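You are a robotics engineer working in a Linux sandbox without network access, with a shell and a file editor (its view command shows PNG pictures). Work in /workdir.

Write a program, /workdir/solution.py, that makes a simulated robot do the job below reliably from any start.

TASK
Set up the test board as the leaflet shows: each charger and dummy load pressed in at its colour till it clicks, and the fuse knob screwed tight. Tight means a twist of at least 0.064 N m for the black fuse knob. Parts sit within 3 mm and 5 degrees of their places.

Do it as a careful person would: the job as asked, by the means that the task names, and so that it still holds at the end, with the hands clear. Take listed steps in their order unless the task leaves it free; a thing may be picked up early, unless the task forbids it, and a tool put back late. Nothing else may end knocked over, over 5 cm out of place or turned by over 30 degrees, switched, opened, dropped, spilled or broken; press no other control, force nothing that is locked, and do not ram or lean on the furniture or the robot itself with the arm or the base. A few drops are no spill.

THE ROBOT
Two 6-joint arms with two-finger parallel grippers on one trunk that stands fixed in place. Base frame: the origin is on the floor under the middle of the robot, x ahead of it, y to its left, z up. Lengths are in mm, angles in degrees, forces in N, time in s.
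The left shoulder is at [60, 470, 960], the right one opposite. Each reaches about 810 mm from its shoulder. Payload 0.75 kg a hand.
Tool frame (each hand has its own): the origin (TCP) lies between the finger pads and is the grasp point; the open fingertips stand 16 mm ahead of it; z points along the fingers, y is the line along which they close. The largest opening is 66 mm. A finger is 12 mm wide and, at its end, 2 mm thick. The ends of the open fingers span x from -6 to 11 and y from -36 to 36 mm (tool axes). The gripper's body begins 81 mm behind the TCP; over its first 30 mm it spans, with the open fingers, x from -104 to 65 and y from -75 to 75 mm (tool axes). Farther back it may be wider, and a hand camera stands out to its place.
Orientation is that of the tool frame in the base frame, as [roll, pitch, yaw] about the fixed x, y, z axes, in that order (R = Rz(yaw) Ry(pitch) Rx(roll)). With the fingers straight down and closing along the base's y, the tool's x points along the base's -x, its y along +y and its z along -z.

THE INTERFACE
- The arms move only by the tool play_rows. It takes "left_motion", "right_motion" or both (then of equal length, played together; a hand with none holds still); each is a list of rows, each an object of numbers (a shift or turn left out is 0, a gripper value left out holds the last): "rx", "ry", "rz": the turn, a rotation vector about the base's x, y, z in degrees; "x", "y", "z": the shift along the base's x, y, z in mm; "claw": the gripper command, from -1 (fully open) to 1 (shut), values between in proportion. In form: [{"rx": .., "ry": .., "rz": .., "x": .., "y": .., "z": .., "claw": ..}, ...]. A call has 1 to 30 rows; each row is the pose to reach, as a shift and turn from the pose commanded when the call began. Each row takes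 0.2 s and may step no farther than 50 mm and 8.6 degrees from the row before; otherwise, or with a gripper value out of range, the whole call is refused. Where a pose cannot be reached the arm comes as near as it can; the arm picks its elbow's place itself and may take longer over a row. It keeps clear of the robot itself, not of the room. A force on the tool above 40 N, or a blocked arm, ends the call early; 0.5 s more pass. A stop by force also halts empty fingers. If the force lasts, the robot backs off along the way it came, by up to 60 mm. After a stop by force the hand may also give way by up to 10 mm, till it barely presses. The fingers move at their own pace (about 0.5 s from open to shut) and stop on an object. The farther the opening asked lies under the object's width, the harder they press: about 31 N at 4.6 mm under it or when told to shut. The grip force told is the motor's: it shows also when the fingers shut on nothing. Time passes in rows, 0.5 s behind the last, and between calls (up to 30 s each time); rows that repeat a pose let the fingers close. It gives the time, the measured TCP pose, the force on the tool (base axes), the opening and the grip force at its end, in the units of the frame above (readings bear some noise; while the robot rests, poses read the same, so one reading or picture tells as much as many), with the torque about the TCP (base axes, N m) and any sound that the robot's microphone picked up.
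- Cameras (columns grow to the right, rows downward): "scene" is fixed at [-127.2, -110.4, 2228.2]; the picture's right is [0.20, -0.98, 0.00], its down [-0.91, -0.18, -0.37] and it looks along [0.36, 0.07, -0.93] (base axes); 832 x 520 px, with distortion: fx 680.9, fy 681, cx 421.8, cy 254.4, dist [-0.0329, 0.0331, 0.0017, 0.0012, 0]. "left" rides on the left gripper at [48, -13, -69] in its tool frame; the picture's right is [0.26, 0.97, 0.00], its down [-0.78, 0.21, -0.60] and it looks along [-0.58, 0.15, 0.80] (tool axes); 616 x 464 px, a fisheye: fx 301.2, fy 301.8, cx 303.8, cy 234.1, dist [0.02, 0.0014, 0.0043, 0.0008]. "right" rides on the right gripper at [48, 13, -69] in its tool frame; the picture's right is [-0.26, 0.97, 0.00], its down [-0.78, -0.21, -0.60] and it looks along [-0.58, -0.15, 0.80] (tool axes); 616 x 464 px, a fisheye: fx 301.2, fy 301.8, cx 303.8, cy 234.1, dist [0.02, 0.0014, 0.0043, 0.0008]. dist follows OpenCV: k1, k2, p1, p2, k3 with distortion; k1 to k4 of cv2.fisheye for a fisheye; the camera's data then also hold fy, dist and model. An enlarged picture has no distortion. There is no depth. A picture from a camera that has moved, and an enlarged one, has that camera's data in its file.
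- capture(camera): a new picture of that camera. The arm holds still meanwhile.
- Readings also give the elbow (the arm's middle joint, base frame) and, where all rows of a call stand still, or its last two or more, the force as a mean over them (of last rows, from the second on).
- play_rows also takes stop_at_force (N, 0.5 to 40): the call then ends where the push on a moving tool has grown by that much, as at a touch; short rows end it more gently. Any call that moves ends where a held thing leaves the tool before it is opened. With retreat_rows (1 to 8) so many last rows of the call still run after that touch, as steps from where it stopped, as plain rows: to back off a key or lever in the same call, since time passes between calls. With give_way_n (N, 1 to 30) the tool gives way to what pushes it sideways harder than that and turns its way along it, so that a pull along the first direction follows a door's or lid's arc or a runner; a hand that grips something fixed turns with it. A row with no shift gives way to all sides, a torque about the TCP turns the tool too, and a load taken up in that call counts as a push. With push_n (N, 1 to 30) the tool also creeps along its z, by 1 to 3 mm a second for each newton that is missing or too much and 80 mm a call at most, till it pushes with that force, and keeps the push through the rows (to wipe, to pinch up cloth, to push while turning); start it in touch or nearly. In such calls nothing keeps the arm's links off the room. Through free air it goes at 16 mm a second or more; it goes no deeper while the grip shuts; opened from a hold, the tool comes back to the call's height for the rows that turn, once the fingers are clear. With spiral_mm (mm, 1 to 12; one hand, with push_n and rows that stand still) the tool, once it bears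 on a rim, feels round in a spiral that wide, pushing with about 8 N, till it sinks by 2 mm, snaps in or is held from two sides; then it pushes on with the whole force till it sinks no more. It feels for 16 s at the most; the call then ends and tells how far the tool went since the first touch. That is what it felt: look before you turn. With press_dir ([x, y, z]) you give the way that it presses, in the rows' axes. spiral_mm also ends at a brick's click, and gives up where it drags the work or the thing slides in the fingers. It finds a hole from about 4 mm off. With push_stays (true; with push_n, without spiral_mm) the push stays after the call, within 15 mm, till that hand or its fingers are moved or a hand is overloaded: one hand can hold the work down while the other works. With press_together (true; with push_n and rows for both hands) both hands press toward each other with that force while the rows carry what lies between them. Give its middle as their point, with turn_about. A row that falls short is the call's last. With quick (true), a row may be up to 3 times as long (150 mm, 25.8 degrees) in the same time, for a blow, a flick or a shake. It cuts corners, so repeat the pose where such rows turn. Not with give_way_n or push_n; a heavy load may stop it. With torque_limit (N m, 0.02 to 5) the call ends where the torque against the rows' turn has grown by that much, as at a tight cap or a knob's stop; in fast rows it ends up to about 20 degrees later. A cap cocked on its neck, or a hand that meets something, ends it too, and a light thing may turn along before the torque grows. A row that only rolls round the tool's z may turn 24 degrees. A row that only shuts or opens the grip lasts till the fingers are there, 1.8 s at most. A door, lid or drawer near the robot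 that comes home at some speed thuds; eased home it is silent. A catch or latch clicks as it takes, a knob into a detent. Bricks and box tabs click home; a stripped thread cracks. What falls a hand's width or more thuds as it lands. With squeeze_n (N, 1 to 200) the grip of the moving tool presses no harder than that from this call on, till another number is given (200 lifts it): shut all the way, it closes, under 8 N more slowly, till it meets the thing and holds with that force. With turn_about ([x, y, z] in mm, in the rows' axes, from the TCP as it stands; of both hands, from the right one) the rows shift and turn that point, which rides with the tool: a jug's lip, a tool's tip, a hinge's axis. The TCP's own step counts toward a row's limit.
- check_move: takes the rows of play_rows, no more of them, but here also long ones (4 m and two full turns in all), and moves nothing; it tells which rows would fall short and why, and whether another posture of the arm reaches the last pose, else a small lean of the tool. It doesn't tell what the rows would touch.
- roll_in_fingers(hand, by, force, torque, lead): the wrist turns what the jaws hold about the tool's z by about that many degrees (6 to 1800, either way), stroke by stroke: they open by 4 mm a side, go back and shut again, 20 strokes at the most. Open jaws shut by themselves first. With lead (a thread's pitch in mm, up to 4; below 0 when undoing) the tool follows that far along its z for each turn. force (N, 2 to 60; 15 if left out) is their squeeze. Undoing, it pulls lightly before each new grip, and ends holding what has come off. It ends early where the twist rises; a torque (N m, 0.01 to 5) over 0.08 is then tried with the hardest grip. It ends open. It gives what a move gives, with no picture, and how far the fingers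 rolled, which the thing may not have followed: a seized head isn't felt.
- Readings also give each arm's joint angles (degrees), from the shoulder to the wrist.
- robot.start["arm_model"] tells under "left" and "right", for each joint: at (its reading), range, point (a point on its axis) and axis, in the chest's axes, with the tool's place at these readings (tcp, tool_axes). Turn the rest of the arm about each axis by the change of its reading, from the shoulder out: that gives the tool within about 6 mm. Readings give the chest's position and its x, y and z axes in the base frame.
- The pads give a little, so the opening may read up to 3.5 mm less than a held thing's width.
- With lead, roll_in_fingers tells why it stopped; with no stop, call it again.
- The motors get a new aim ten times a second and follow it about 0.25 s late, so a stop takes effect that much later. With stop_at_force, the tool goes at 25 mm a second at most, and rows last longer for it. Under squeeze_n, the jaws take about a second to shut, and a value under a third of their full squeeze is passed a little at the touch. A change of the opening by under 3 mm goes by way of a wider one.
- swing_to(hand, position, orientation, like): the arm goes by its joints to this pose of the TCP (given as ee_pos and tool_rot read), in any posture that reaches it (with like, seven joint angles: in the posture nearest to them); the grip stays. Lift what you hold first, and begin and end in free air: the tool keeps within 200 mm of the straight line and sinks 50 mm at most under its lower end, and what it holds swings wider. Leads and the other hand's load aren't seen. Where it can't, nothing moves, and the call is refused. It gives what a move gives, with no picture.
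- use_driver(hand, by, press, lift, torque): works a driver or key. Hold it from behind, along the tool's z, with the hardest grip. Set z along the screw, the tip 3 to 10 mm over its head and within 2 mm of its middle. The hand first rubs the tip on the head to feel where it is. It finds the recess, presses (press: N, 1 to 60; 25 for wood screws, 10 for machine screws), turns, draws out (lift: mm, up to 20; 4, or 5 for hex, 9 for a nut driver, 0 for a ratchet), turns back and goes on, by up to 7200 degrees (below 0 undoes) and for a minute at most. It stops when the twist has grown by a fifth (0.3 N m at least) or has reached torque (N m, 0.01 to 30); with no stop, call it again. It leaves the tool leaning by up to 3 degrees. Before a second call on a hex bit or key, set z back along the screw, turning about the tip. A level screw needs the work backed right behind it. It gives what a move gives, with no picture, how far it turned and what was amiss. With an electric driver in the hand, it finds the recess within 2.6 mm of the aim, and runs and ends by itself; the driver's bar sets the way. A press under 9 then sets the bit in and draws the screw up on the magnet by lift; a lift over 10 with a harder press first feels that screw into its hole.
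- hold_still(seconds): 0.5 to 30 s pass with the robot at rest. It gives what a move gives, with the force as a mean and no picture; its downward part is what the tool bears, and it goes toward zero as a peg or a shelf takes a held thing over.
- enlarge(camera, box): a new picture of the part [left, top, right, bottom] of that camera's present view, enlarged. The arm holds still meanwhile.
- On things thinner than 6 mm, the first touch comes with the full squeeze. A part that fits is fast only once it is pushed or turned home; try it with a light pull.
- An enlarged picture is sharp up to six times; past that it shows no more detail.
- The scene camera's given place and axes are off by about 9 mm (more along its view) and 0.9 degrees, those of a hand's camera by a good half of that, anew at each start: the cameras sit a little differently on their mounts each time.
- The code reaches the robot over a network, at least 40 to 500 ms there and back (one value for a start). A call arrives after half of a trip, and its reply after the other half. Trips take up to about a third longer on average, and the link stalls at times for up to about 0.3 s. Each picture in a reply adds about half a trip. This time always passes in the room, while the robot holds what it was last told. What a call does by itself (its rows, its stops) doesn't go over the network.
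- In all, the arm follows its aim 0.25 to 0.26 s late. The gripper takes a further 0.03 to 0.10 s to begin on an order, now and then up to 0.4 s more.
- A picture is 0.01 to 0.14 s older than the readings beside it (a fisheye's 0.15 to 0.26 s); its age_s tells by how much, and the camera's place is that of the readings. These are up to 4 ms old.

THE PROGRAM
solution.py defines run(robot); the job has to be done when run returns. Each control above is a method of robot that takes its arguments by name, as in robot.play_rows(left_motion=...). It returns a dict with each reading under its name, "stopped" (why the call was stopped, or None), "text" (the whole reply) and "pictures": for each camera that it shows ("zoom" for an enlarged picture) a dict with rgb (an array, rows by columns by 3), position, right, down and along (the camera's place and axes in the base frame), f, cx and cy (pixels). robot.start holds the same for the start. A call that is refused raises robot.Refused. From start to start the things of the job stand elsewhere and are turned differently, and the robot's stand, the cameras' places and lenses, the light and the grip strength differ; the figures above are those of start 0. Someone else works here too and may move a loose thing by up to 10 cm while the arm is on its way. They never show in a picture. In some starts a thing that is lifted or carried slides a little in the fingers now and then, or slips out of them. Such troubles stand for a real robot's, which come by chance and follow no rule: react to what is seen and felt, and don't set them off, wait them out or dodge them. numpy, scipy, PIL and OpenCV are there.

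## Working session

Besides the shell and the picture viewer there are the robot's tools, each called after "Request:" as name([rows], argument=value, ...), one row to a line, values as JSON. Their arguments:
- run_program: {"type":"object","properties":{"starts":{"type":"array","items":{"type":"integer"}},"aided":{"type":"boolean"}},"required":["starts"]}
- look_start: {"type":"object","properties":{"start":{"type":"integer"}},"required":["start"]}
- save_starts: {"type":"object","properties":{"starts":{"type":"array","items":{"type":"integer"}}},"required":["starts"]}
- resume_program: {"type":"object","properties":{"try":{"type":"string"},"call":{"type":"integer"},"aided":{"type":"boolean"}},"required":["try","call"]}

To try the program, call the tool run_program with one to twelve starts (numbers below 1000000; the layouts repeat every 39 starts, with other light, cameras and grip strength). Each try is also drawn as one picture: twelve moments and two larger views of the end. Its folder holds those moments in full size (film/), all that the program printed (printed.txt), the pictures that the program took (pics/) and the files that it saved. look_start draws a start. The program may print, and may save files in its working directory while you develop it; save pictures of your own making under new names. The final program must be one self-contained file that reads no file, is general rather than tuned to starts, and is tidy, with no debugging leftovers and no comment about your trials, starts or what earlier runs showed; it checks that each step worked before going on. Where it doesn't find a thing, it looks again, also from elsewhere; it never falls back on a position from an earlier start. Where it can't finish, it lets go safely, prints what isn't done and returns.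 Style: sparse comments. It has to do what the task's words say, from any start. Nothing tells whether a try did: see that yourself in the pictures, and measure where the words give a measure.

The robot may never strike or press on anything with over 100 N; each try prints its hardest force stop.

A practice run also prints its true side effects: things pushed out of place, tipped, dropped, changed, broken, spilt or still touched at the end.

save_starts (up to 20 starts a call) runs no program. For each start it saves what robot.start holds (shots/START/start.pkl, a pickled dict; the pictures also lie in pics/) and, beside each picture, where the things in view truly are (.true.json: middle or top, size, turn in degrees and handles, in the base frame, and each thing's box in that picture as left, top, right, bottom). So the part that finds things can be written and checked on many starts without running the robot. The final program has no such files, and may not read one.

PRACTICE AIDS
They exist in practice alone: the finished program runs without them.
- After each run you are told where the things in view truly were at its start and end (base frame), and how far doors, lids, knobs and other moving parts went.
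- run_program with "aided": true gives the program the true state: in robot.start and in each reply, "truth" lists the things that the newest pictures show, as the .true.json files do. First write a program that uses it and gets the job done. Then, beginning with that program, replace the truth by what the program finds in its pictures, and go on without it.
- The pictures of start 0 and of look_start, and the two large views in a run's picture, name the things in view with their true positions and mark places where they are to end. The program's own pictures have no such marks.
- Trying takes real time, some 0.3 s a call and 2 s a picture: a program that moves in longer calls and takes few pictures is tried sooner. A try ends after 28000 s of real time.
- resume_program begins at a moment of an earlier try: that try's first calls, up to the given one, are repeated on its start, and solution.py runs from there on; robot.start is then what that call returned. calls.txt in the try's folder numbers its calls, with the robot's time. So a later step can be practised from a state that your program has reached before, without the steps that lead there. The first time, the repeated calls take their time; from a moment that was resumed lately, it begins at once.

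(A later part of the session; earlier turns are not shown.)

```bash
cd /workdir/dev; cat src/f_bench.py src/g_plan.py
```

```text
# ---------------------------------------------------------------- the bench

GRID_LOW, GRID_HIGH, CELL = np.array([0.0, -800]), np.array([1000.0, 900]), 2.0
GRID = np.stack(np.meshgrid(*(np.arange(a, b, CELL) for a, b in zip(GRID_LOW, GRID_HIGH)), [TABLE], indexing="ij"), -1)[:, :, 0]
BLOCK_HALF, BLOCK_TOP = np.array([75.0, 100]), TABLE + 26
BLOCK_BOX = corners((*-BLOCK_HALF, -26), (*BLOCK_HALF, 0))
ROLL_TOP = TABLE + 48
ROLL_BOX = np.vstack([circle(Z * z, 60.5, 24)[:, :3] for z in (0, -48)])


def paint_block(x, y):
    inner = (np.abs(x) < BLOCK_HALF[0]) & (np.abs(y) < BLOCK_HALF[1])
    ring = (np.abs(x) < BLOCK_HALF[0] + 24) & (np.abs(y) < BLOCK_HALF[1] + 24) & ~inner
    return {"block": inner / inner.sum() - ring / ring.sum(), "bench": (ring / ring.sum() - inner / inner.sum()) / 2}


def paint_roll(x, y):
    ring = np.abs(np.hypot(x, y) - 52) < 8
    rest = (np.hypot(x, y) < 76) & ~ring
    return {"yellow": ring / ring.sum() - rest / rest.sum() / 2}


def cells(points):
    index = np.clip(np.round((points[..., :2] - GRID_LOW) / CELL).astype(int), 0, np.array(GRID.shape[:2]) - 1)
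    return index[..., 0], index[..., 1]


def footprint(points):
    out = np.zeros(GRID.shape[:2], np.uint8)
    outline = cv2.convexHull(((points[:, :2] - GRID_LOW) / CELL)[:, ::-1].astype(np.float32))
    return cv2.fillConvexPoly(out, np.round(outline * 8).astype(np.int32), 1, shift=3) > 0


class Relief:
    """Heights over the bench, grown sideways by several margins."""

    def __init__(self, heights, margins=(2, 4, 6, 10), above=2.5):
        self.margins = np.array(margins)
        self.layers = np.dstack([cv2.dilate(heights, disc(m / CELL)) for m in margins]) + above

    def room(self, tools, points):
        """The widest margin that the points keep at each tool pose, or 0."""
        world = points @ np.swapaxes(tools[..., :3, :3], -1, -2) + tools[..., None, :3, 3]
        return ((world[..., 2:] > self.layers[cells(world)]).all(-2) * self.margins).max(-1)


class Bench:
    """Where the things are, and which parts of the bench have been seen bare."""

    def __init__(self):
        self.board, self.blocks, self.roll = None, [], None
        self.parts = [Part(kind, colour) for kind in (CHARGER, LOAD) for colour in COLOURS] + [Part(KNOB, "black")]
        self.seen, self.bare = np.zeros((2,) + GRID.shape[:2], bool)
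        self.clutter, self.misses = 280, {}

    def mounted(self):
        return [part for part in self.parts if part.done]

    def set_board(self, T):
        for part in self.mounted():
            part.T = T @ inv(self.board) @ part.T
        self.board = T

    def solids(self, without=()):
        """The convex pieces of all known things."""
        found = [apply(T, BLOCK_BOX) for T in self.blocks]
        found += [apply(T, box) for T, box, name in ((self.board, BOARD_BOX, "board"), (self.roll, ROLL_BOX, "roll"))
                  if T is not None and name not in without]
        return found + [apply(part.T, piece) for part in self.parts if part.T is not None and not part.held and part not in without
                        for piece in (part.kind.body, part.kind.stem_box)]

    def find_blocks(self, views):
        edges, fits = rectangle((0, 0, 0), BLOCK_HALF, 4, 5), []
        for view in views:
            for place, score in TopView(view, BLOCK_TOP, (150, -600), (900, 700), 5.0).matches(paint_block, 160, np.arange(0, 180, 5.0), 3):
                if score > 0.6:
                    T = flat_pose(place[0], place[1], BLOCK_TOP, place[2])
                    fits.append(fit_edges([view], lambda eye: edges, T, (12, 8, 5, 3, 2), (15, 15, 0.5, 0.3, 0.3, 6)))
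        found = []
        for T in [fit.T for fit in sorted(fits, key=Fit.merit, reverse=True) if fit.merit() > 0.4 * len(edges)] + self.blocks:
            if all(gap(T, other)[0] > 150 for other in found):
                found.append(T)
        self.blocks = found[:2]

    def find_roll(self, views):
        found = [TopView(view, ROLL_TOP, (150, -600), (900, 800), 3.0).matches(paint_roll, 78, np.zeros(1), 1)[0] for view in views]
        place, score = max(found, key=lambda item: item[1])
        if score > 0.45:
            self.roll = flat_pose(place[0], place[1], ROLL_TOP, 0)

    def levels(self, view, pixel):
        """The levels on which something that shows at a pixel may rest, and whether they have holes."""
        found, covered = [], False
        for T, half in [(T, BLOCK_HALF) for T in self.blocks] + [(self.board, BOARD_HALF)]:
            outside = (np.abs(apply(inv(T), view.on_level(pixel, T[2, 3] + 20))[:2]) - half).max()
            found += [(T[2, 3], True)] * int(outside < 8)
            covered |= outside < -25
        return found + [(TABLE, False)] * int(not covered)

    def patches(self, view, part):
        """The middles of the patches of colour that could be this part."""
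        mask = (view.material(part.colour) & (view.hidden == 0)).astype(np.uint8)
        mask = cv2.morphologyEx(mask, cv2.MORPH_OPEN, disc(max(1, 1.3 * view.scale(view.on_level(view.centre, TABLE)))))
        ground = view.material("bench").copy()
        for solid in self.solids():
            ground |= view.mask(solid) > 0
        count, labels, stats, middles = cv2.connectedComponentsWithStats(mask)
        for k in range(1, count):
            scale = view.scale(view.on_level(middles[k], TABLE + 25))
            if part.kind.areas[0] < stats[k, cv2.CC_STAT_AREA] / scale ** 2 < part.kind.areas[1] and view.ray(middles[k])[2] < -0.4:
                distance = cv2.distanceTransform((labels != k).astype(np.uint8), cv2.DIST_L2, 3) / scale
                ring = (distance > 5) & (distance < 14)
                if ground[ring].sum() > 0.45 * (ground | (view.hidden == 0))[ring].sum():
                    yield middles[k]

    def uncluttered(self, view):
        """The same view without the colours of the board, the tape roll and the parts already mounted."""
        view = copy.copy(view)
        view.material("bench")
        board = view.mask(apply(self.board, BOARD_BOX * 1.02)) > 0
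        print_ = sum(view.mask(apply(self.board, corners(s - (27, 46, 0), s + (27, -26, 0)))) for s in SOCKETS.values()) > 0
        view.masks = {name: mask & ~(board if name in ("white", "black") else print_) for name, mask in view.masks.items()}
        if self.roll is not None:
            for name in ("yellow", "white", "black"):
                view.masks[name] &= view.mask(apply(self.roll, ROLL_BOX * 1.04)) == 0
        for part in self.parts:
            if part.done:
                view.masks[part.colour] &= view.mask(apply(part.T, part.kind.body * 1.15)) == 0
        return view

    def leads(self, views, parts):
        """What could be the parts in the views, as (score, part, fit), the likeliest first."""
        found = []
        for view in map(self.uncluttered, views):
            for part in parts:
                for pixel in self.patches(view, part):
                    score, fit = recognise(view, part, pixel, self.levels(view, pixel))
                    if score > 0.7:
                        shown = view.free(view.project(apply(fit.T, part.kind.shell))).mean()
                        found.append((score - 1 + shown, part, fit))
        return sorted(found, key=lambda lead: -lead[0])

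    def observe(self, views):
        """Takes in wide views. Parts that stand plainly in a block are known from them; the rest get leads."""
        self.find_blocks(views)
        self.find_roll(views)
        parts, placed = [part for part in self.parts if not part.done and not part.held], []
        for score, part, fit in self.leads(views, parts):
            middle = apply(fit.T, part.kind.middle)
            if any(other.colour == part.colour and norm(middle - spot) < 32 for other, spot in placed):
                continue
            first = all(other is not part for other, _ in placed)
            placed.append((part, middle))
            if first and part.sure and score > 1.45 and 10 < norm(middle - apply(part.T, part.kind.middle)) < 160:
                part.sure = False
            if first and not part.sure:
                part.T, part.sunk, part.leads = fit.T, fit.sunk, []
                part.sure = fit.sunk and score > 1.45 and fit.T[2, 3] < BLOCK_TOP + 3
            part.leads += [fit.T] * (not part.sure and len(part.leads) < 4)
        for view in views:
            self.note_bare(view)

    def confirm(self, view, part):
        """Finds a part in a close view, in whatever way it rests."""
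        leads = self.leads([view], [part])
        part.sure = bool(leads) and leads[0][0] > 1.35
        if part.sure:
            part.T, part.sunk, part.leads = leads[0][2].T, leads[0][2].sunk, []

    def refine(self, view, part):
        """Corrects a part's pose in a close view; if it isn't there, it may be elsewhere in the picture."""
        view = self.uncluttered(view)
        sigma = (6, 6, 1, 1.2, 1.2, 8) if np.abs(part.T[2, :3]).max() > 0.99 else (6, 6, 3, 5, 5, 8)
        fit = max((fit_part(view, part, T, not part.sunk, sigma=sigma) for T in (part.T, align(view, part, [part.T], 14)[0][1])), key=Fit.merit)
        if fit.share + align(view, part, [fit.T], 2)[0][0] > 1.45:
            part.T = fit.T
        else:
            self.confirm(view, part)

    def note_bare(self, view):
        known = np.zeros_like(view.hidden)
        for solid in self.solids():
            known |= view.mask(solid)
        known = cv2.dilate(known, disc(2 + 4 * view.scale(view.on_level(view.centre, TABLE))))
        pixels = view.project(GRID)
        seen = view.free(pixels) & ((GRID - view.eye) @ view.T[:3, 2] > 10)
        self.seen |= seen
        self.bare |= seen & (sample((view.material("bench") | known).astype(np.uint8), pixels) > 0)

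    def heights(self, without=()):
        """What isn't known counts as tall where it joins the things behind and beside the bench."""
        unknown = cv2.morphologyEx((~self.bare).astype(np.uint8), cv2.MORPH_OPEN, disc(3)) > 0
        labels = ndimage.label(unknown)[0]
        x, y = GRID[..., 0], GRID[..., 1]
        tall = (labels == labels[-1, 0]) & unknown & ((x > 600) | (y > 560) | (self.seen & (x > 330)))
        rise = np.select([tall & (y > 600), tall, x < 185, unknown & (x > 290)], [2000, self.clutter, 95, 55], unknown * 6.0)
        heights = (TABLE + rise).astype(np.float32)
        for solid in self.solids(without):
            covered = footprint(solid)
            heights[covered] = np.maximum(heights[covered], solid[:, 2].max())
        return heights

# ---------------------------------------------------------------- grasps

GAPS = (14.0, 8.0)              # how much wider than the part the fingers open
LEANS = (0, 12, 24, 34, 41, 48, 55, 70, 90, 110, 125, 135, 143)     # of the hand against the part's axis
STEEPEST = 56                   # the most that the hand leans at the board


def rate(arm, tools, spans, relief):
    """How good it is to bring the hand down to tool poses around things of these spans, and how far to open it."""
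    tilt = np.degrees(np.arccos(np.clip(-tools[..., 2, 2], -1, 1)))
    able = (tilt < 64) & (np.abs(tools[..., 2, 1]) < 0.22)
    slack, opening, merit = np.zeros(able.shape), np.zeros(able.shape), np.full(able.shape, -np.inf)
    slack[able] = np.minimum(arm.slack(tools[able]), arm.slack(pose(Z * 45) @ tools[able]) + 2)
    for span, (rank, extra) in itertools.product(np.unique(spans), enumerate(GAPS)):
        index = np.nonzero((slack > 1) & (spans == span) & (merit < 2 - rank) & (span + extra < OPEN + 3))
        room = relief.room(tools[index], hand_points(span + extra))
        value = np.where(room > 0, np.interp(room, (2, 4, 6, 10), (0, 1.6, 2.3, 2.8)) - 0.9 * rank, -np.inf)
        opening[index] = np.where(value > merit[index], min(span + extra, OPEN), opening[index])
        merit[index] = np.maximum(value, merit[index])
    return merit + np.interp(slack, (1, 6, 16), (0, 1.5, 2.5)) - (tilt / 42) ** 2, opening


class Grasps:
    """The ways to hold a kind of part. Those that don't fit the board serve to move the part to a better place."""

    def __init__(self, kind, spots):
        self.kind, found = kind, []
        for axis, lean, flip in itertools.product([X, Y][:1 if kind is KNOB else 2], LEANS, (1, -1)):
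            for rank, (height, aside) in enumerate(spots):
                point = Z * height + np.cross(axis, Z) * aside * (lean > 20)
                for skew in (0, -12, 12, -22, 22) if rank < 2 and lean > 30 else (0,):
                    fits = lean < STEEPEST and height > kind.height * 0.45 and not skew
                    found.append(self.entry(axis * flip, rot(axis * lean) @ -Z, point, skew, fits, lean, 0.35 * rank + abs(skew) / 9))
        if kind is CHARGER:
            for lean, flip, aside, skew in itertools.product((0, -20, 20, -35, 35, -48, 48), (1, -1), (0, -8, 8), (0, -15, 15)):
                z = rot(Z * lean) @ -Y
                point = np.array([aside, 9 + abs(lean) / 18, kind.height / 2])
                found.append(self.entry(Z * flip, z, point, skew, False, 90, 2 + abs(aside) / 12 + abs(skew) / 9))
        self.held, self.taking, self.width, self.span, self.fits, self.lean, self.quality = map(np.array, zip(*found))
        self.holding = np.linalg.inv(self.held)
        self.turns = np.array([pose(R=spin(2, yaw)) for yaw in range(0, 360, 15 if kind is KNOB else 180)])

    def entry(self, y, z, point, skew, fits, lean, flaw):
        """A skewed hand turns the lying part as the fingers close."""
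        R = np.array([np.cross(y, z), y, z]).T
        tool = pose(point - R @ PAD, R)
        taking = turned(tool, skew * (Y if y[2] else np.cross(y, Z)), point)
        width, span = (2 * np.abs(apply(inv(T), self.kind.body)[:, 1]).max() for T in (tool, taking))
        stem_shows = tool[2, 0] <= 0.05
        return inv(tool), taking, round(width), round(span), fits, lean, 0.6 * stem_shows - flaw

    def merits(self, arm, T, relief, wanted, taking=False, near=None):
        """For each wanted grasp of a part at T: the merit, tool pose and opening of the best way to apply it."""
        chosen = np.nonzero(wanted)[0]
        tools = T @ self.turns @ (self.taking if taking else self.holding)[chosen, None]
        merit, opening = rate(arm, tools, (self.span if taking else self.width)[chosen, None], relief)
        if near is not None:
            merit -= 1.5 * norm(norm(tools[..., :3, :3] - near[:3, :3]))
        out = np.full(len(wanted), -np.inf), np.zeros((len(wanted), 4, 4)), np.zeros(len(wanted))
        for whole, values in zip(out, (merit, tools, opening)):
            whole[chosen] = values[np.arange(len(chosen)), merit.argmax(1)]
        return out


GRASPS = {CHARGER: Grasps(CHARGER, [(28, 3), (34, 5), (21, 4), (38, 6), (13, 4), (7, 5)]),
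          LOAD: Grasps(LOAD, [(23, 1), (26, 4), (29, 2)]),
          KNOB: Grasps(KNOB, [(10, 0), (12.5, 3), (6, 2)])}


@dataclass
class Plan:
    """How to take a part; onward rates each grasp for what follows, which may be a stopover on the bench."""
    merit: float
    arm: Arm = None
    grasp: int = 0
    tool: np.ndarray = None
    opening: float = 0.0
    onward: np.ndarray = None
    stopover: np.ndarray = None


class Planner:
    """Chooses grasps for one part among the things as they stand."""

    def __init__(self, bench, arms, part, near=None):
        self.bench, self.arms, self.part, self.grasps = bench, arms, part, GRASPS[part.kind]
        self.relief = Relief(bench.heights([part]), above=1.5)
        self.picks = {arm: self.grasps.merits(arm, part.T, self.relief, self.grasps.lean >= 0, True, near) for arm in arms}

    def seats(self, arm):
        return self.grasps.merits(arm, self.bench.board @ self.part.seat, self.relief, self.grasps.fits)[0]

    def best(self, arm, onward, stopover=None):
        merit, tools, openings = self.picks[arm]
        total = merit + onward + self.grasps.quality - self.bench.misses.get((self.part, arm), 0)
        k = total.argmax()
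        return Plan(total[k], arm, k, tools[k], openings[k], onward, stopover)

    def direct(self):
        return max((self.best(arm, self.seats(arm)) for arm in self.arms), key=lambda plan: plan.merit)

    def stopovers(self, random, count, upright=False):
        """Poses in which the part would rest well clear of everything else."""
        kind = self.part.kind
        free = ndimage.distance_transform_edt(self.relief.layers[..., 0] < TABLE + 4) * CELL
        free[(GRID[..., 0] < 280) | (GRID[..., 0] > 640) | (np.abs(GRID[..., 1]) > 480)] = 0
        spots = GRID[free >= min(60, free.max() - 8)]
        for spot in spots[random.integers(len(spots), size=count)]:
            axis = Z if upright else Y if kind is not KNOB and random.random() < 0.3 else X
            R = spin(2, random.uniform(0, 360)) @ rot(90 * axis)
            yield pose(spot - R @ kind.middle + Z * (R[2] @ kind.middle - (kind.hull @ R[2]).min()), R)

    def indirect(self, random, count=160):
        """The best way to lay the part down so that it can then be taken to the board."""
        grasps, plans = self.grasps, [Plan(-np.inf)]
        seats = {arm: self.seats(arm) for arm in self.arms}
        for T in self.stopovers(random, count // 3 if self.part.kind is KNOB else count):
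            later = max((grasps.merits(arm, T, self.relief, seats[arm] > -np.inf)[0] + seats[arm] + grasps.quality).max()
                        for arm in self.arms)
            for arm in self.arms if later > -np.inf else []:
                laying = grasps.merits(arm, T, self.relief, self.picks[arm][0] > -np.inf)[0]
                plans.append(self.best(arm, laying + 1.5 * later, T))
        return max(plans, key=lambda plan: plan.merit)

    def target(self, arm, poses):
        """The best of the poses for the part as the arm now holds it, with the opening to let go of it; or None."""
        poses = (np.array(poses)[:, None] @ self.grasps.turns).reshape(-1, 4, 4)
        tools = poses @ inv(arm.held)
        merit, opening = rate(arm, tools, np.array(arm.span), self.relief)
        k = np.argmax(merit - 0.5 * norm(norm(tools[:, :3, :3] - arm.tool[:3, :3])))
        return (poses[k], opening[k]) if merit[k] > -np.inf else None


def screwing_tools(turns):
    """Upright tool poses over the knob, in the board's frame; at no turn the hand's taller side faces the loads."""
    return np.array([pose(FUSE + Z * 21, spin(2, turn) @ rot(X * 180)) for turn in turns])
```

```bash
cd /workdir/dev; cat src/h_push.py src/i_survey.py
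```

```text
# ---------------------------------------------------------------- moving the board

BOARD_RIM = rectangle((0, 0, 0), BOARD_HALF, 0, 16)[:, :3]
SHUT = hand_points(0)
STANDOFF = 9.0


def pushing_tools():
    """Poses of the shut hand against an upright face at x = 0, each with its point of touch."""
    found = []
    for flank, leans in ((0, (0, 10, 20, 30)), (180, (24, 36, 48))):
        for lean, aside in itertools.product(leans, range(-45, 46, 15)):
            R = rot(X * aside) @ rot(-Y * lean) @ rot(X * 180) @ spin(2, flank)
            points = SHUT @ R.T
            points += Z * (TABLE + 13 - BOARD_TOP - points[:, 2].min())
            k = np.argmax(np.where(points[:, 2] < 2, points[:, 0], -np.inf))
            if SHUT[k, 2] > -32 and R[2, 2] < -0.55:
                found.append((pose(points[k] * Z - R @ SHUT[k], R), SHUT[k]))
    return map(np.array, zip(*found))


PUSHERS, TOUCHES = pushing_tools()


class Push:
    """A push on a side of the board which turns it about a pivot, by so many degrees a step; all in the board's frame."""

    def __init__(self, spot, force, pivot, rate):
        inward = -np.sign(spot) * np.isclose(np.abs(spot), BOARD_HALF)
        self.face, self.force = flat_pose(*spot, 0, heading(inward)), np.r_[force, 0]
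        self.pivot, self.rate = np.r_[pivot, 0], rate

    def boards(self, start, steps):
        return start @ np.array([turned(np.eye(4), Z * self.rate * step, self.pivot) for step in steps])


# A push near an end of a long side swings the board about a corner of its other end, with little force.
PUSHES = [Push((end * 160, side * BOARD_HALF[1]), (-3.5 * end * corner * side, -12 * side), BOARD_HALF * (-end, corner), -8 * side * end)
          for end, side, corner in itertools.product((-1, 1), repeat=3)]
PUSHES += [Push((end * BOARD_HALF[0], 0), (-20 * end, 0), (0, 1e5), -0.014 * end) for end in (-1, 1)]


class Placing:
    """Judges places of the board by how well the arms could do the remaining work there."""

    def __init__(self, bench, arms, parts):
        self.bench, self.arms, self.needs = bench, arms, []
        for part in parts:
            grasps = GRASPS[part.kind]
            cleared = copy.copy(bench)
            cleared.parts = [other for other in bench.parts if not other.sunk or other.done]
            picks = Planner(cleared, arms, part).picks
            options = []
            for arm in arms:
                direct = (picks[arm][0] > 0.5) & grasps.fits
                laid = (grasps.lean > 35) & (grasps.lean < 50) & grasps.fits & (grasps.width == 2 * part.kind.half[0])
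                for usable, cost in ((direct, 0), (laid, 4 if part.kind is CHARGER else 9)):
                    if usable.any():
                        k = np.unique(np.c_[grasps.width, grasps.lean, grasps.held[:, 1, :2].round()][usable], axis=0, return_index=True)[1]
                        tools = part.seat @ grasps.turns[::3 if part.kind is KNOB else 1, None] @ grasps.holding[usable][k]
                        options.append((arm, tools.reshape(-1, 4, 4), cost))
            self.needs.append(options)
        self.screwing = screwing_tools((-40, -20, 0, 20, 40))
        heights = bench.heights(["board"] + bench.mounted())
        self.relief, self.free = Relief(heights, (8,), 5), ndimage.distance_transform_edt(heights < TABLE + 3) * CELL
        heights[:] = 0
        for part in bench.mounted():
            heights[footprint(apply(part.T, part.kind.body))] = apply(part.T, part.kind.body)[:, 2].max()
        self.allowed = {push: Relief(heights, (14,), 14).room(bench.board @ push.face @ PUSHERS, SHUT) > 0 for push in PUSHES}

    def costs(self, boards):
        def cost(slack):
            return 0.25 * np.clip(11 - slack, 0, None) + (slack < 4) * (20 + 0.5 * (4 - slack))
        total = np.min([cost(np.sort(arm.slack(boards[:, None] @ self.screwing))[:, 2]) for arm in self.arms], 0) * 2
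        for options in self.needs:
            best = np.full(len(boards), np.inf)
            for arm, tools, extra in sorted(options, key=lambda option: option[2]):
                open_ = best > extra
                best[open_] = np.minimum(best[open_], extra + cost(arm.slack(boards[open_, None] @ tools).max(1)))
            total += best
        return total

    def pusher(self, push, board, steps):
        """How many of the steps the board has room for and a hand can follow: (steps, slack, arm, posture)."""
        boards = push.boards(board, range(steps + 1))
        room = self.free[cells(BOARD_RIM @ np.swapaxes(boards[:, :3, :3], 1, 2) + boards[:, None, :3, 3])]
        faces = boards[np.minimum.accumulate(np.all(room >= np.minimum(room[0] - 2, 12), 1))] @ push.face
        options, tools = [(0, 0, None, 0)], faces[:, None] @ PUSHERS
        for arm in self.arms if len(faces) > 1 else []:
            twist = np.abs(np.cross(faces[:, :3, 3] - shoulder(arm.side), boards[:len(faces), :3, :3] @ push.force)[:, 2:])
            slack = np.minimum.accumulate(np.minimum(arm.slack(tools), (8800 - twist) / 80), 0) * self.allowed[push]
            order = np.argsort(-(np.clip(slack, 0, 12) * (slack > 5)).sum(0) + PUSHERS[:, 2, 2])
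            for k in [k for k in order[:10] if slack[1, k] > 5]:
                clear = self.relief.room(np.array([tools[:, k], faces @ pose(-X * STANDOFF) @ PUSHERS[k]]), SHUT[::2]).min(0) > 0
                last = int(np.minimum.accumulate(clear & (slack[:, k] > 5)).sum()) - 1
                options.append((last, min(slack[last, k], 12) - 8 * PUSHERS[k, 2, 2], arm, k))
        return max(options, key=lambda option: option[:2])

    def search(self, depth=9, beam=16):
        """The cost of the best place within reach, and the route of (push, steps) that leads there."""
        best = self.costs(self.bench.board[None])[0] - 2, []
        front, known = [(self.bench.board, [])], set()
        for level in range(1, depth + 1):
            found = []
            for (board, route), push in itertools.product(front if best[0] > 3 * level else [], PUSHES):
                for k, moved in enumerate(push.boards(board, range(self.pusher(push, board, 5)[0] + 1))):
                    key = tuple(np.round(place_of(moved) / (12, 16, 6)))
                    if k and key not in known:
                        known.add(key)
                        found.append((moved, route + [(push, k)]))
            if not found:
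                break
            boards = np.array([board for board, _ in found])
            costs = self.costs(boards) + 3 * level
            if costs.min() < best[0]:
                best = costs.min(), found[costs.argmin()][1]
            central = boards[:, 0, 3] + 0.5 * np.abs(boards[:, 1, 3])
            front = [found[k] for k in sorted({*np.argsort(costs)[:beam], *np.argsort(central)[:beam]})]
        return best

# ---------------------------------------------------------------- moving about and looking

OVERVIEWS = [(460, 130), (520, 410), (460, -30), (520, -310)]
SEARCHES = [(340, -380), (620, -100), (620, 200), (340, 380), (330, 0)]
WORKPLACE = (np.abs(GRID[..., 0] - 480) < 250) & (np.abs(GRID[..., 1] - 60) < 530)


def patch(centre, half, n=7):
    """A square grid of points around a centre."""
    steps = np.linspace(-half, half, n)
    return np.array([(x, y, 0) for x in steps for y in steps]) + centre


class Surveyor:
    """Moves the arms about and keeps track of what is on the bench."""

    def __init__(self, robot):
        self.arms = [Arm(robot, side) for side in SIDES]
        self.bench = Bench()
        self.random = np.random.default_rng(1)

    def ways_up(self, arm, q):
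        """Ways from joint positions into freer air, each as (straight part, further positions)."""
        T = arm.tool_at(q)
        hub = np.r_[q[0], 0, 100, 0, 75, q[5]]
        ways = [([q], []), ([q], [hub])]
        for rise in (40, 90, 150):
            path = np.vstack([q, arm.straight(shifted(T, Z * rise), 22, T)])
            if path[:, 2].min() > 16 and path[:, 4].min() > 7 and np.abs(np.diff(path, axis=0)).max() < 25:
                ways += [(list(path) + [path[-1]], more) for more in ([], [hub])]
        return ways

    def travel(self, arm, goal, width=None):
        """Takes an arm to joint positions on a way that keeps clear of everything; the other arm makes room."""
        for other in self.arms:
            if other is not arm and norm(other.q - PARKED) > 8 and np.any(goal != PARKED):
                self.park(other)
        relief = Relief(self.bench.heights([arm.part]), (4, 10, 20), 10)
        points, options = arm.outline(max(arm.width, width or 0)), []
        for (up, out), (down, back) in itertools.product(self.ways_up(arm, arm.q), self.ways_up(arm, goal)):
            stops = [up[-1]] + out + back + [down[-1]]
            middle = [q for a, b in zip(stops, stops[1:]) for q in np.linspace(a, b, int(np.abs((b - a) * PACE).max()) + 2)[1:]]
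            room = relief.room(arm.tool_at(np.array(middle)), points).min()
            options.append((len(up + middle + down) - 2.5 * room + 1000 * (room == 0), up[1:] + middle + down[-2::-1]))
        cost, path = min(options, key=lambda option: option[0])
        if cost > 900:
            raise Trouble("there is no clear way for the " + arm.side + " arm")
        arm.go(path, width=width)

    def park(self, arm):
        self.travel(arm, PARKED)

    def viewpoints(self, arm, points, distance, lowest):
        """Clear and reachable tool poses that face the points, with the share of them that each shows."""
        n, draw, target = 2500, self.random.uniform, points.mean(0)
        T = np.tile(np.eye(4), (n, 1, 1))
        T[:, :3, :3] = tool_axes(heading(target - shoulder(arm.side)) + draw(-80, 80, n), draw(-20, 40, n), draw(-130, 130, n))
        aim = unit(Z + draw(0.3, 1.6, (n, 1)) * arm.camera[:3, 2])
        T[:, :3, 3] = target - np.einsum("nij,nj->ni", T[:, :3, :3], arm.camera[:3, 3] + aim * draw(*distance, (n, 1)))
        T = T[(arm.slack(T) > 6) & (T[:, 2, 3] > lowest) & (T[:, 1, 3] < 500)]
        T = T[Relief(self.bench.heights([arm.part]), (30,), 30).room(T, arm.outline(OPEN)) > 0]
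        if not len(T):
            raise Trouble("there is no place to look from")
        return T, arm.sight(T, points, OPEN if arm.part is None else arm.width)

    def overlook(self, arm, points, distance, lowest=880):
        """A picture of the points from as straight above as can be."""
        T, shown = self.viewpoints(arm, points, distance, lowest)
        steep = unit((T @ arm.camera)[:, :3, 3] - points.mean(0))[:, 2]
        best = np.argmax(shown + 1.5 * steep - np.abs(arm.joints(T) - arm.q).max(1) / 900)
        self.travel(arm, arm.joints(T[best]), OPEN if arm.part is None else None)
        return arm.look(points)

    def nearest(self, point):
        holding = [arm for arm in self.arms if arm.part is not None]
        return min(holding or self.arms, key=lambda arm: norm(point - shoulder(arm.side)))

    def overview(self, centre, half=240):
        centre = np.r_[centre[:2], TABLE]
        return self.overlook(self.nearest(centre), patch(centre, half), (half * 1.1 + 165, half * 1.1 + 295), 820 + half)

    def sight_board(self, arm, count):
        """Looks at the board from postures that differ as much as can be."""
        points = apply(self.bench.board, BOARD_BOX * (1.15, 1.6, 1))
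        T, shown = self.viewpoints(arm, apply(self.bench.board, BOARD_EDGES[::12, :3]), (230, 350), 940)
        Q = arm.joints(T[shown >= np.quantile(shown, 0.6)])
        chosen, found = [np.argmax(norm(Q - Q.mean(0)))], []
        while len(chosen) < count + 3:
            chosen.append(np.argmax(np.min([norm((Q - Q[k]) * (2, 1.5, 1, 1.5, 1.5, 0.7)) for k in chosen], 0)))
        for k in sorted(chosen[:count], key=lambda k: Q[k, 5]) + chosen[count:]:
            if len(found) < count:
                self.travel(arm, Q[k], OPEN)
                view = arm.look(points)
                fit = search_board(view, place_of(self.bench.board), sigma=(30, 30, 15, 5, 5, 5))
                if fit.share > 0.7 and fit.count > 200:
                    view.white = arm.white = white_of(view, fit.T)
                    found.append((view, inv(view.T) @ fit.T))
        if len(found) < 3:
            raise Trouble("the board could not be seen well")
        return found

    def prepare(self):
        """Finds the board, learns from it how the arms and their cameras truly stand, and finds everything else."""
        bench, sightings = self.bench, []
        for arm in self.arms:
            arm.anchor()
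        views = [self.overview(centre) for centre in OVERVIEWS]
        fit = max((search_board(view, sigma=(40, 40, 15, 4, 4, 10)) for view in views), key=Fit.merit)
        if fit.share < 0.6:
            raise Trouble("the board was not found")
        bench.board = board_pose(place_of(fit.T))
        for arm in self.arms[::-1]:
            sightings += self.sight_board(arm, 5)
        bench.board = board_pose(calibrate(self.arms, sightings, place_of(bench.board)))
        for view in views + [view for view, _ in sightings]:
            view.arm.place(view)
            view.white, view.masks = view.arm.white, None
        bench.observe(views)
        for view, _ in sightings:
            bench.note_bare(view)
        for _ in range(4):
            unseen = cv2.blur((WORKPLACE & ~bench.seen).astype(np.float32), (60, 60))
            if unseen.max() > 0.2:
                bench.observe([self.overview(GRID[np.unravel_index(unseen.argmax(), unseen.shape)], 150)])

    def find_board(self):
        """Looks at the board anew, first around the place where it should be."""
        bench = self.bench
        for attempt in range(4):
            points = apply(bench.board, BOARD_BOX * ((1.3, 3, 1) if attempt else (1.15, 1.9, 1)))
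            view = self.overlook(self.nearest(bench.board[:3, 3] + Y * 60 * (-1) ** attempt * attempt), points, (300, 420), 950)
            fit = search_board(view, place_of(bench.board) if attempt < 2 else None, sigma=(40, 40, 1, 0.4, 0.4, 12))
            for part in bench.mounted():
                view.hide(apply(fit.T @ part.seat, part.kind.body))
            fit = fit_board(view, fit.T, sigma=(10, 10, 1, 0.4, 0.4, 3))
            if fit.share > 0.7 and fit.count > 130:
                bench.set_board(board_pose(place_of(fit.T)))
                return bench.note_bare(view)
        raise Trouble("the board was not found")

    def inspect(self, part):
        """Takes a close look at how a part rests where it seems to be."""
        middle = apply(part.T, part.kind.middle)
        view = self.overlook(self.nearest(middle), patch(middle, 55), (200, 330), 890)
        self.bench.confirm(view, part)
        self.bench.note_bare(view)

    def find(self, part):
        """Makes sure of a part's pose: follows its leads, and looks for more near its last place and all over the bench."""
        places = [] if part.T is None else [(part.T[:3, 3], 170), (part.T[:3, 3], 240)]
        places += [(np.array(centre) + self.random.normal(0, 30, 2), 220) for centre in OVERVIEWS + SEARCHES]
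        while not part.sure:
            if part.leads:
                part.T = part.leads.pop(0)
                self.inspect(part)
            elif places:
                centre, half = places.pop(0)
                self.bench.observe([self.overview(np.clip(centre[:2], (330, -450), (640, 480)), half)])
            else:
                part.T = None
                raise Trouble("the " + part.name + " was not found")
```

```bash
cd /workdir/dev; cat src/j_job.py; cat x_trace.py
```

```text
# ---------------------------------------------------------------- the job

PATIENCE = 8                    # failures allowed for each part
MOST_PUSHES = 26
THREAD = 4.0                    # how far the knob sinks as it is screwed in
KNOB_SQUEEZE = 12               # so light that the fingers slip on the knob once it is well tight
FINGERTIP = np.array([5.0, 0, 16.5])


class Job(Surveyor):
    def __init__(self, robot):
        super().__init__(robot)
        self.pushes, self.placed_for, self.loose, self.tight = 0, None, [], False

    # The board

    def shove(self, push, steps, arm, posture):
        """Pushes the board with the shut fingers, leading the soft joints by as much force as it proves to need."""
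        bench, start = self.bench, self.bench.board
        ready = start @ push.face @ pose(-X * STANDOFF) @ PUSHERS[posture]
        self.travel(arm, arm.joints(shifted(ready, Z * 70)), 0)
        arm.move(shifted(ready, Z * 45), 12)
        arm.move(ready, 12)
        marks = np.linspace(-1, steps + 2, 60)
        faces, done, effort = push.boards(start, marks) @ push.face, 0.0, 0.7
        try:
            for _ in range(2 * steps + 4):
                aim, commands = min(max(done, 0) + 0.9, steps), []
                for board in push.boards(start, np.linspace(max(done, 0), aim, 6)):
                    T, force = board @ push.face @ PUSHERS[posture], board[:3, :3] @ push.force
                    q, point = arm.joints(T), apply(T, TOUCHES[posture])
                    strain = arm.strain(force, point, q)
                    effort = min(effort, 7 / max(abs(strain[0]), 1))
                    commands.append(q + arm.lead(q, np.sign(strain)) + effort * strain)
                stopped = arm.play(list(np.linspace(arm.command, commands[0], 3)[1:]) + commands[1:] + commands[-1:])
                depth = ((apply(arm.tool, TOUCHES[posture]) - faces[:, :3, 3]) * faces[:, :3, 0]).sum(1)
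                done = np.interp(0, -depth, marks)
                trace('shove', aim, done, effort, arm.force, arm.command - arm.q, apply(inv(board @ push.face) @ arm.tool, TOUCHES[posture]), stopped)
                if stopped or done > steps - 0.12:
                    break
                give = max(arm.jacobian(q, point)[:3] @ strain @ unit(force), 12)
                effort = np.clip(effort + 0.8 * np.interp(aim, marks, -depth) / give, 0.3, 1.8)
        finally:
            bench.set_board(push.boards(start, [max(done, 0)])[0])
            away = shifted(arm.tool, -(bench.board @ push.face)[:3, 0] * 8)
            arm.play(np.linspace(arm.command, arm.joints(away) + arm.lead(arm.q), 5)[1:])
        arm.move(shifted(away, Z * 70), 14)
        trace('expected', place_of(bench.board))
        self.find_board()
        trace('found', place_of(bench.board))

    def place_board(self, parts):
        """Moves the board, if need be, to where the arms can do the work on these parts."""
        route = []
        while self.pushes < MOST_PUSHES:
            placing = Placing(self.bench, self.arms, parts)
            if not route or placing.pusher(route[0][0], self.bench.board, route[0][1])[0] < route[0][1]:
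                cost, route = placing.search()
                trace('route', cost, [(PUSHES.index(p), k) for p, k in route])
                if not route:
                    return
            push, steps = route.pop(0)
            expected = push.boards(self.bench.board, [steps])[0]
            self.pushes += 1
            self.shove(push, steps, *placing.pusher(push, self.bench.board, steps)[2:])
            if np.any(np.array(gap(expected, self.bench.board)) > (14, 4)):
                route = []

    # Taking and laying down

    def fetch(self, part, plan):
        """Looks from above the grasp and takes the part; returns the plan used, or None if the part has been moved."""
        bench, arm, grasps = self.bench, plan.arm, GRASPS[part.kind]
        looks = np.array([shifted(plan.tool, Z * rise) for rise in (50, 70, 95, 125)])
        clear = (Relief(bench.heights(), (4,), 6).room(looks, hand_points(OPEN)) > 0) & (arm.slack(looks) > 0)
        merit = arm.sight(looks, apply(part.T, part.kind.shell)) + 2 * clear - 0.04 * np.arange(4)
        self.travel(arm, arm.joints(looks[merit.argmax()]), OPEN)
        before = part.T
        bench.refine(arm.look(apply(part.T, corners(part.kind.low + part.kind.tip - 22, part.kind.high + 22))), part)
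        trace('refined', part.name, part.sure, gap(before, part.T))
        if not part.sure:
            raise Trouble("the " + part.name + " is no longer where it was")
        planned, plan = plan, Planner(bench, [arm], part, plan.tool).best(arm, plan.onward, plan.stopover)
        if plan.merit == -np.inf or np.any(np.array(gap(plan.tool, planned.tool)) > (20, 30)):
            return None
        bench.misses.setdefault((part, arm), np.zeros(len(grasps.lean)))[plan.grasp] += 1
        above = shifted(plan.tool, Z * 32)
        arm.move(shifted(plan.tool, Z * max(arm.tool[2, 3] - plan.tool[2, 3] - 8, 40)), width=plan.opening)
        arm.move(above, 10)
        arm.settle(above, within=(1.2, 3))
        arm.move(shifted(plan.tool, Z * 2), 6)
        part.sure, part.leads = False, [part.T]
        miss = arm.settle(plan.tool, tries=5)
        if miss > 2.8:
            raise Trouble("the fingers did not get down around the " + part.name)
        arm.grip(0)
        trace('gripped', part.name, miss, arm.width, grasps.width[plan.grasp], grasps.lean[plan.grasp], plan.merit, arm.q)
        if not -4.5 < arm.width - grasps.width[plan.grasp] < 3.5:
            arm.grip(plan.opening)
            raise Trouble("the fingers did not close on the " + part.name)
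        arm.part, arm.held, arm.span, part.held = part, grasps.held[plan.grasp], grasps.width[plan.grasp], True
        start = arm.tool
        arm.move(shifted(start, Z * 28), 6)
        arm.move(shifted(start, Z * 55), 14)
        return plan

    def check_grip(self, arm):
        if arm.width < arm.span - 6:
            raise Trouble("the " + arm.part.name + " has slipped out")

    def look_at_held(self, arm, more):
        """Finds how the part sits between the fingers, in a picture that also shows some more points."""
        part = arm.part
        view = arm.look(np.vstack([apply(arm.tool @ arm.held, corners(part.kind.low + part.kind.tip - 6, part.kind.high + 6)), more]))
        self.check_grip(arm)
        fit, score = fit_held(view, part, arm.tool, arm.held)
        trace('held', part.name, fit.share, fit.count, score, (inv(arm.tool) @ fit.T - arm.held)[:3, 3], rotvec((inv(arm.tool) @ fit.T)[:3, :3] @ arm.held[:3, :3].T))
        if fit.share > 0.45:
            arm.held = inv(arm.tool) @ fit.T
        for piece in (part.kind.body, part.kind.stem_box):
            view.hide(apply(arm.tool @ arm.held, piece), 5)
        return view

    def release(self, arm, opening):
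        arm.play([arm.q + arm.lead(arm.q)] * 3)
        part, start = arm.part, arm.tool
        part.T = start @ arm.held
        arm.grip(opening)
        arm.part, part.held, part.leads = None, False, [part.T]
        arm.move(shifted(start, Z * 25), 8)
        arm.move(shifted(start, Z * 55), 15)

    def lay_down(self, arm, stopover=None):
        part = arm.part
        planner = Planner(self.bench, [], part)
        choices = [[stopover]] * (stopover is not None) + [list(planner.stopovers(self.random, 80, up)) for up in (False, True)]
        target = next(filter(None, (planner.target(arm, poses) for poses in choices)), None)
        if target is None:
            raise Trouble("there is no place to lay down the " + part.name)
        rest, opening = target
        tool = rest @ inv(arm.held)
        self.travel(arm, arm.joints(shifted(tool, Z * 45)))
        self.look_at_held(arm, rest[None, :3, 3])
        tool = (planner.target(arm, [rest]) or (tool @ arm.held,))[0] @ inv(arm.held)
        lowest = min(apply(tool @ arm.held, part.kind.hull)[:, 2].min(), apply(tool, hand_points(arm.span))[:, 2].min())
        arm.move(shifted(tool, Z * (TABLE + 10 - lowest)), 10)
        arm.move(shifted(tool, Z * (TABLE + 0.5 - lowest)), 4)
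        self.release(arm, opening)
        self.bench.misses = {key: misses for key, misses in self.bench.misses.items() if key[0] is not part}

    # Mounting

    def find_seat(self, view, part):
        """Where the part's seat is, as seen in a close view."""
        bench = self.bench
        base = next((other for other in bench.parts if other.kind is CHARGER and other.colour == part.colour), None)
        for other in bench.mounted():
            if other is not base:
                view.hide(apply(other.T, other.kind.body), 8)
        if part.kind is LOAD:
            guesses = base.T, align(view, base, [base.T], 8)[0][1]
            fit = max((fit_part(view, base, T, False, sigma=(4, 4, 0.8, 0.5, 0.5, 1)) for T in guesses), key=Fit.merit)
            board = fit.T @ inv(base.T) @ bench.board
        else:
            fit = max((fit_board(view, bench.board, rough, sigma=(4, 4, 0.8, 0.4, 0.4, 0.6)) for rough in (False, True)), key=Fit.merit)
            board = fit.T
        trace('seat', fit.share, fit.count, (board @ part.seat - bench.board @ part.seat)[:3, 3], rotvec(board[:3, :3] @ bench.board[:3, :3].T))
        if fit.share < 0.55 or fit.count < 25 or gap(board @ part.seat, bench.board @ part.seat)[0] > 9:
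            self.find_board()
            raise Trouble("the seat of the " + part.name + " was not where it should be")
        return board @ part.seat

    def press(self, arm, point, most):
        """Presses down ever harder till something clicks; tells whether it did."""
        base = arm.command.copy()
        for force in range(4, most + 1, 3):
            if "snap" in arm.sounds or arm.play([base + arm.strain(-Z * force, point)] * 3):
                break
        trace('pressed', force, arm.sounds, arm.reply['stopped'])
        clicked, arm.sounds = "snap" in arm.sounds, [sound for sound in arm.sounds if sound != "snap"]
        return clicked

    def insert(self, arm):
        """Puts the held part into its seat, or lays it down if it can't get there as it is held."""
        part, kind = arm.part, arm.part.kind
        planner, seat = Planner(self.bench, [], part), self.bench.board @ part.seat
        for looked in (False, True):
            target = planner.target(arm, [seat])
            if target is None:
                return self.lay_down(arm)
            seat, opening = target
            entry = shifted(seat, Z * kind.stem) @ inv(arm.held)
            if not looked:
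                self.travel(arm, arm.joints(shifted(entry, Z * 25)))
                seat = self.find_seat(self.look_at_held(arm, apply(seat, corners((-45, -45, 0), (45, 45, 0)))), part)
        if np.any(np.array(gap(shifted(entry, Z * 25), arm.tool)) > (12, 9)):
            raise Trouble("the " + part.name + " has shifted between the fingers")

        def tip():
            return apply(inv(seat) @ arm.tool @ arm.held, kind.tip)

        # The tip enters by a turn of the shoulder alone, so that no other joint's friction can spoil the aim.
        sweep = arm.jacobian(arm.q, seat[:3, 3])[:3, 1]
        glide = sweep / sweep[2]
        hover = shifted(entry, glide * 3.5 + self.random.normal(0, 0.25 * min(part.failures, 3), 3) * (1, 1, 0))
        arm.move(shifted(hover, Z * 4), 6)
        miss = arm.settle(hover, apply(arm.held, kind.tip), (0.5, 1.5), 1.3, 12, glide)
        trace('hover', miss, tip(), arm.q)
        arm.go([arm.q + np.eye(6)[1] * (tip()[2] + 3) / -sweep[2] * share for share in (0.3, 0.6, 1)], learn=False)
        trace('in', tip())
        depth = kind.stem - THREAD * (kind is KNOB)
        for goal in (8, depth) if depth > 8 else (depth,):
            arm.go(arm.straight(shifted(arm.tool, -Z * (tip()[2] + goal)), 3), learn=False)
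            trace('down', goal, tip(), arm.sounds)
            if goal == 8 and tip()[2] > -3:
                raise Trouble("the " + part.name + " did not find its hole")
        if kind is KNOB:
            self.press(arm, seat[:3, 3], 4)
            home = tip()[2] < 2.5 - depth
        else:
            home = self.press(arm, seat[:3, 3], 25)
        trace('home', home, tip())
        self.check_grip(arm)
        if not home:
            raise Trouble("the " + part.name + " did not go home")
        part.done = part.sure = part.sunk = True
        try:
            self.release(arm, opening)
        finally:
            part.T = self.bench.board @ part.seat

    def press_home(self, part):
        """Presses on the top of a mounted part that may have come loose."""
        top, relief = apply(part.T, Z * part.kind.height), Relief(self.bench.heights([part]), above=4)
        tools = np.array([pose(top - R @ FINGERTIP, R) for R in itertools.starmap(
            tool_axes, itertools.product(range(0, 360, 20), range(0, 50, 8), (0, 180)))])
        merits = np.array([rate(arm, tools, np.array(-8), relief)[0] + 6 * -tools[:, 2, 2] for arm in self.arms])
        if merits.max() == -np.inf:
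            raise Trouble("the " + part.name + " is out of reach")
        arm, tool = self.arms[merits.max(1).argmax()], tools[merits.max(0).argmax()]
        tool = shifted(tool, Z * (top[2] - apply(tool, SHUT)[:, 2].min()))
        self.travel(arm, arm.joints(shifted(tool, Z * 40)), 0)
        arm.move(shifted(tool, Z * 8), 8)
        arm.settle(shifted(tool, Z * 6), FINGERTIP)
        arm.move(tool, 3, learn=False)
        self.press(arm, top, 16)
        arm.move(shifted(tool, Z * 50), 10, learn=False)

    def tighten(self, knob):
        """Screws the knob in by strokes of the wrist alone, till the fingers slip on it."""
        turns = np.arange(42, -43, -6)
        tools = self.bench.board @ screwing_tools(turns)
        options = []
        for arm in self.arms:
            runs = ndimage.label((arm.slack(tools) > 1.5) & (arm.slack(pose(Z * 50) @ tools) > 0))[0]
            options += [(min(np.sum(runs == k), 10), arm.slack(tools[runs == k]).mean(), arm, runs == k) for k in range(1, runs.max() + 1)]
        count, _, arm, chosen = max(options + [(0, 0, None, None)], key=lambda option: option[:2])
        if count < 4:
            self.placed_for = None
            raise Trouble("the knob is out of reach")
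        tool, stroke = tools[chosen][0], np.ptp(turns[chosen])
        self.travel(arm, arm.joints(shifted(tools[chosen][chosen.sum() // 2], Z * 55)), OPEN)
        view = arm.look(apply(knob.T, corners((-40, -40, 0), (40, 40, 18))))
        for other in self.bench.mounted():
            if other is not knob:
                view.hide(apply(other.T, other.kind.body), 8)
        fit = max((fit_part(view, knob, shifted(knob.T, Z * rise), False, sigma=(2, 2, 2, 1, 1, 1)) for rise in (0, THREAD)), key=Fit.merit)
        trace('knob', fit.share, fit.count, (fit.T - knob.T)[:3, 3], stroke, arm.side)
        if fit.share < 0.4 or norm((fit.T - knob.T)[:2, 3]) > 5:
            self.find_board()
            raise Trouble("the knob was not seen in its holder")
        tool = shifted(tool, (fit.T - knob.T)[:3, 3] * (1, 1, 0))
        arm.move(shifted(tool, Z * 50), width=38)
        arm.move(shifted(tool, Z * 24), 8)
        arm.settle(shifted(tool, Z * 22), Z * 10, (1, 3))
        arm.move(shifted(tool, Z), 6)
        if arm.settle(tool, Z * 10, (0.7, 1.5), 1.2) > 3:
            raise Trouble("the fingers did not get down around the knob")
        base = arm.command.copy()
        forward_ = [base + np.eye(6)[5] * turn for turn in np.r_[7:stroke:7, stroke, stroke]]
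        arm.play(forward_)
        idle, firm = arm.torque @ arm.tool[:3, 2], 0
        try:
            for _ in range(1250 // stroke):
                arm.play([base] * 2)
                arm.play([base] * 6, 0, squeeze_n=KNOB_SQUEEZE)
                if abs(arm.width - 25) > 4 or arm.play(forward_):
                    break
                firm = firm + 1 if arm.torque @ arm.tool[:3, 2] - idle > 0.075 else 0
                trace('stroke', arm.width, idle, arm.torque @ arm.tool[:3, 2], (arm.command - arm.q)[5], arm.tool[:3, 3] - tool[:3, 3], arm.sounds)
                arm.grip(36)
                if firm == 3:
                    break
        finally:
            arm.grip(38, squeeze_n=200)
        arm.move(shifted(arm.tool, Z * 55), 10)
        self.tight = firm == 3
        if not self.tight:
            raise Trouble("the knob did not get tight")

    # The order of the work

    def listen(self):
        """A pop means that a mounted part near that hand has come loose."""
        for arm in self.arms:
            if "pop" in arm.sounds:
                near = sorted(self.bench.mounted(), key=lambda part: norm(apply(part.T, part.kind.middle) - arm.tool[:3, 3]))
                colours = list(dict.fromkeys(part.colour for part in near if part.kind is not KNOB))[:3]
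                self.loose += [colour for colour in colours if colour not in self.loose]
            arm.sounds = []

    def recover(self):
        """Brings the hands up into free air after something went wrong."""
        for arm in self.arms:
            part = arm.part
            if part is not None:
                arm.grip(None)
                part.T = arm.tool @ arm.held
                if arm.width < arm.span - 6:
                    arm.part, part.held, part.sure, part.leads = None, False, False, []
            if arm.tool[2, 3] < 900:
                start = arm.tool
                for rise in (12, 30, 55):
                    arm.follow(arm.straight(shifted(start, Z * rise), 8), learn=False)

    def advance(self, parts):
        """Takes the next step with one of the parts."""
        bench = self.bench
        for arm in self.arms:
            if arm.part is not None:
                self.current = arm.part
                return self.insert(arm) if arm.part.failures % 4 < 3 else self.lay_down(arm)
        waiting = [part for part in bench.parts if not part.done and part.failures < PATIENCE]
        for self.current in sorted(waiting, key=lambda part: 0 if part.T is None else -part.T[1, 3]):
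            self.find(self.current)
        self.current = max(parts, key=lambda part: -part.failures)
        if self.placed_for is None or self.placed_for is not parts[0].kind:
            self.place_board(waiting)
            self.placed_for = parts[0].kind
        planners = [Planner(bench, self.arms, part) for part in parts]
        plans = [planner.direct() for planner in planners]
        if max(plan.merit for plan in plans) < 3:
            plans = [max(plan, planner.indirect(self.random), key=lambda p: p.merit - 16 * (p.stopover is not None))
                     for plan, planner in zip(plans, planners)]
        plan, self.current = max(zip(plans, parts), key=lambda pair: pair[0].merit - 3 * pair[1].failures)
        if plan.merit == -np.inf:
            self.placed_for, bench.clutter = None, max(bench.clutter - 110, 60)
            raise Trouble("there is no way to mount the " + self.current.name)
        plan = self.fetch(self.current, plan)
        if plan is None:
            self.current.failures += 0.3
        elif plan.stopover is None:
            self.insert(plan.arm)
        else:
            self.current.failures += 0.5
            self.lay_down(plan.arm, plan.stopover)

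    def pending(self):
        """The parts of the leaflet's earliest step that isn't finished."""
        parts = self.bench.parts
        ready = [part for part in parts if not part.done and part.failures < PATIENCE and
                 (part.kind is not LOAD or parts[COLOURS.index(part.colour)].done)]
        return [part for part in ready if part.kind is ready[0].kind]

    def work(self):
        knob = self.bench.parts[-1]
        for _ in range(150):
            self.listen()
            try:
                if self.loose and not any(arm.part for arm in self.arms):
                    colour = self.loose.pop()
                    self.current = [part for part in self.bench.mounted() if part.colour == colour][-1]
                    self.press_home(self.current)
                elif self.pending():
                    self.advance(self.pending())
                elif knob.done and not self.tight and knob.failures < PATIENCE:
                    self.current = knob
                    if self.placed_for is None:
                        self.place_board([])
                    self.tighten(knob)
                else:
                    return
            except Trouble as trouble:
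                print("Trying again:", trouble)
                self.current.failures += 1
                self.recover()


def run(robot):
    job = Job(robot)
    job.prepare()
    job.work()
    for arm in job.arms:
        job.park(arm)
    print("Not done:", [part.name for part in job.bench.parts if not part.done], job.tight)

import os
np.set_printoptions(precision=2,suppress=True,linewidth=250)
_log=open('trace.txt','w')
def _f(v):
    if isinstance(v,(float,np.floating)): return f'{v:.2f}'
    if isinstance(v,tuple): return '('+' '.join(map(_f,v))+')'
    return ' '.join(str(v).split())
def trace(*a): print(_calls[0],*map(_f,a),file=_log,flush=True)
_calls=[0]; _read=Arm.read
def _r(self,reply):
    _calls[0]=round(reply['time_s'])
    if reply.get('stopped'): trace('STOP',reply['stopped'])
    h=[r for r in reply['text'].splitlines() if r.startswith('heard')]
    if h: trace('SOUND',h)
    _read(self,reply)
Arm.read=_r
_rec=Job.recover
def _rc(self):
    import sys; trace('TROUBLE',sys.exc_info()[1]); _rec(self)
Job.recover=_rc
```

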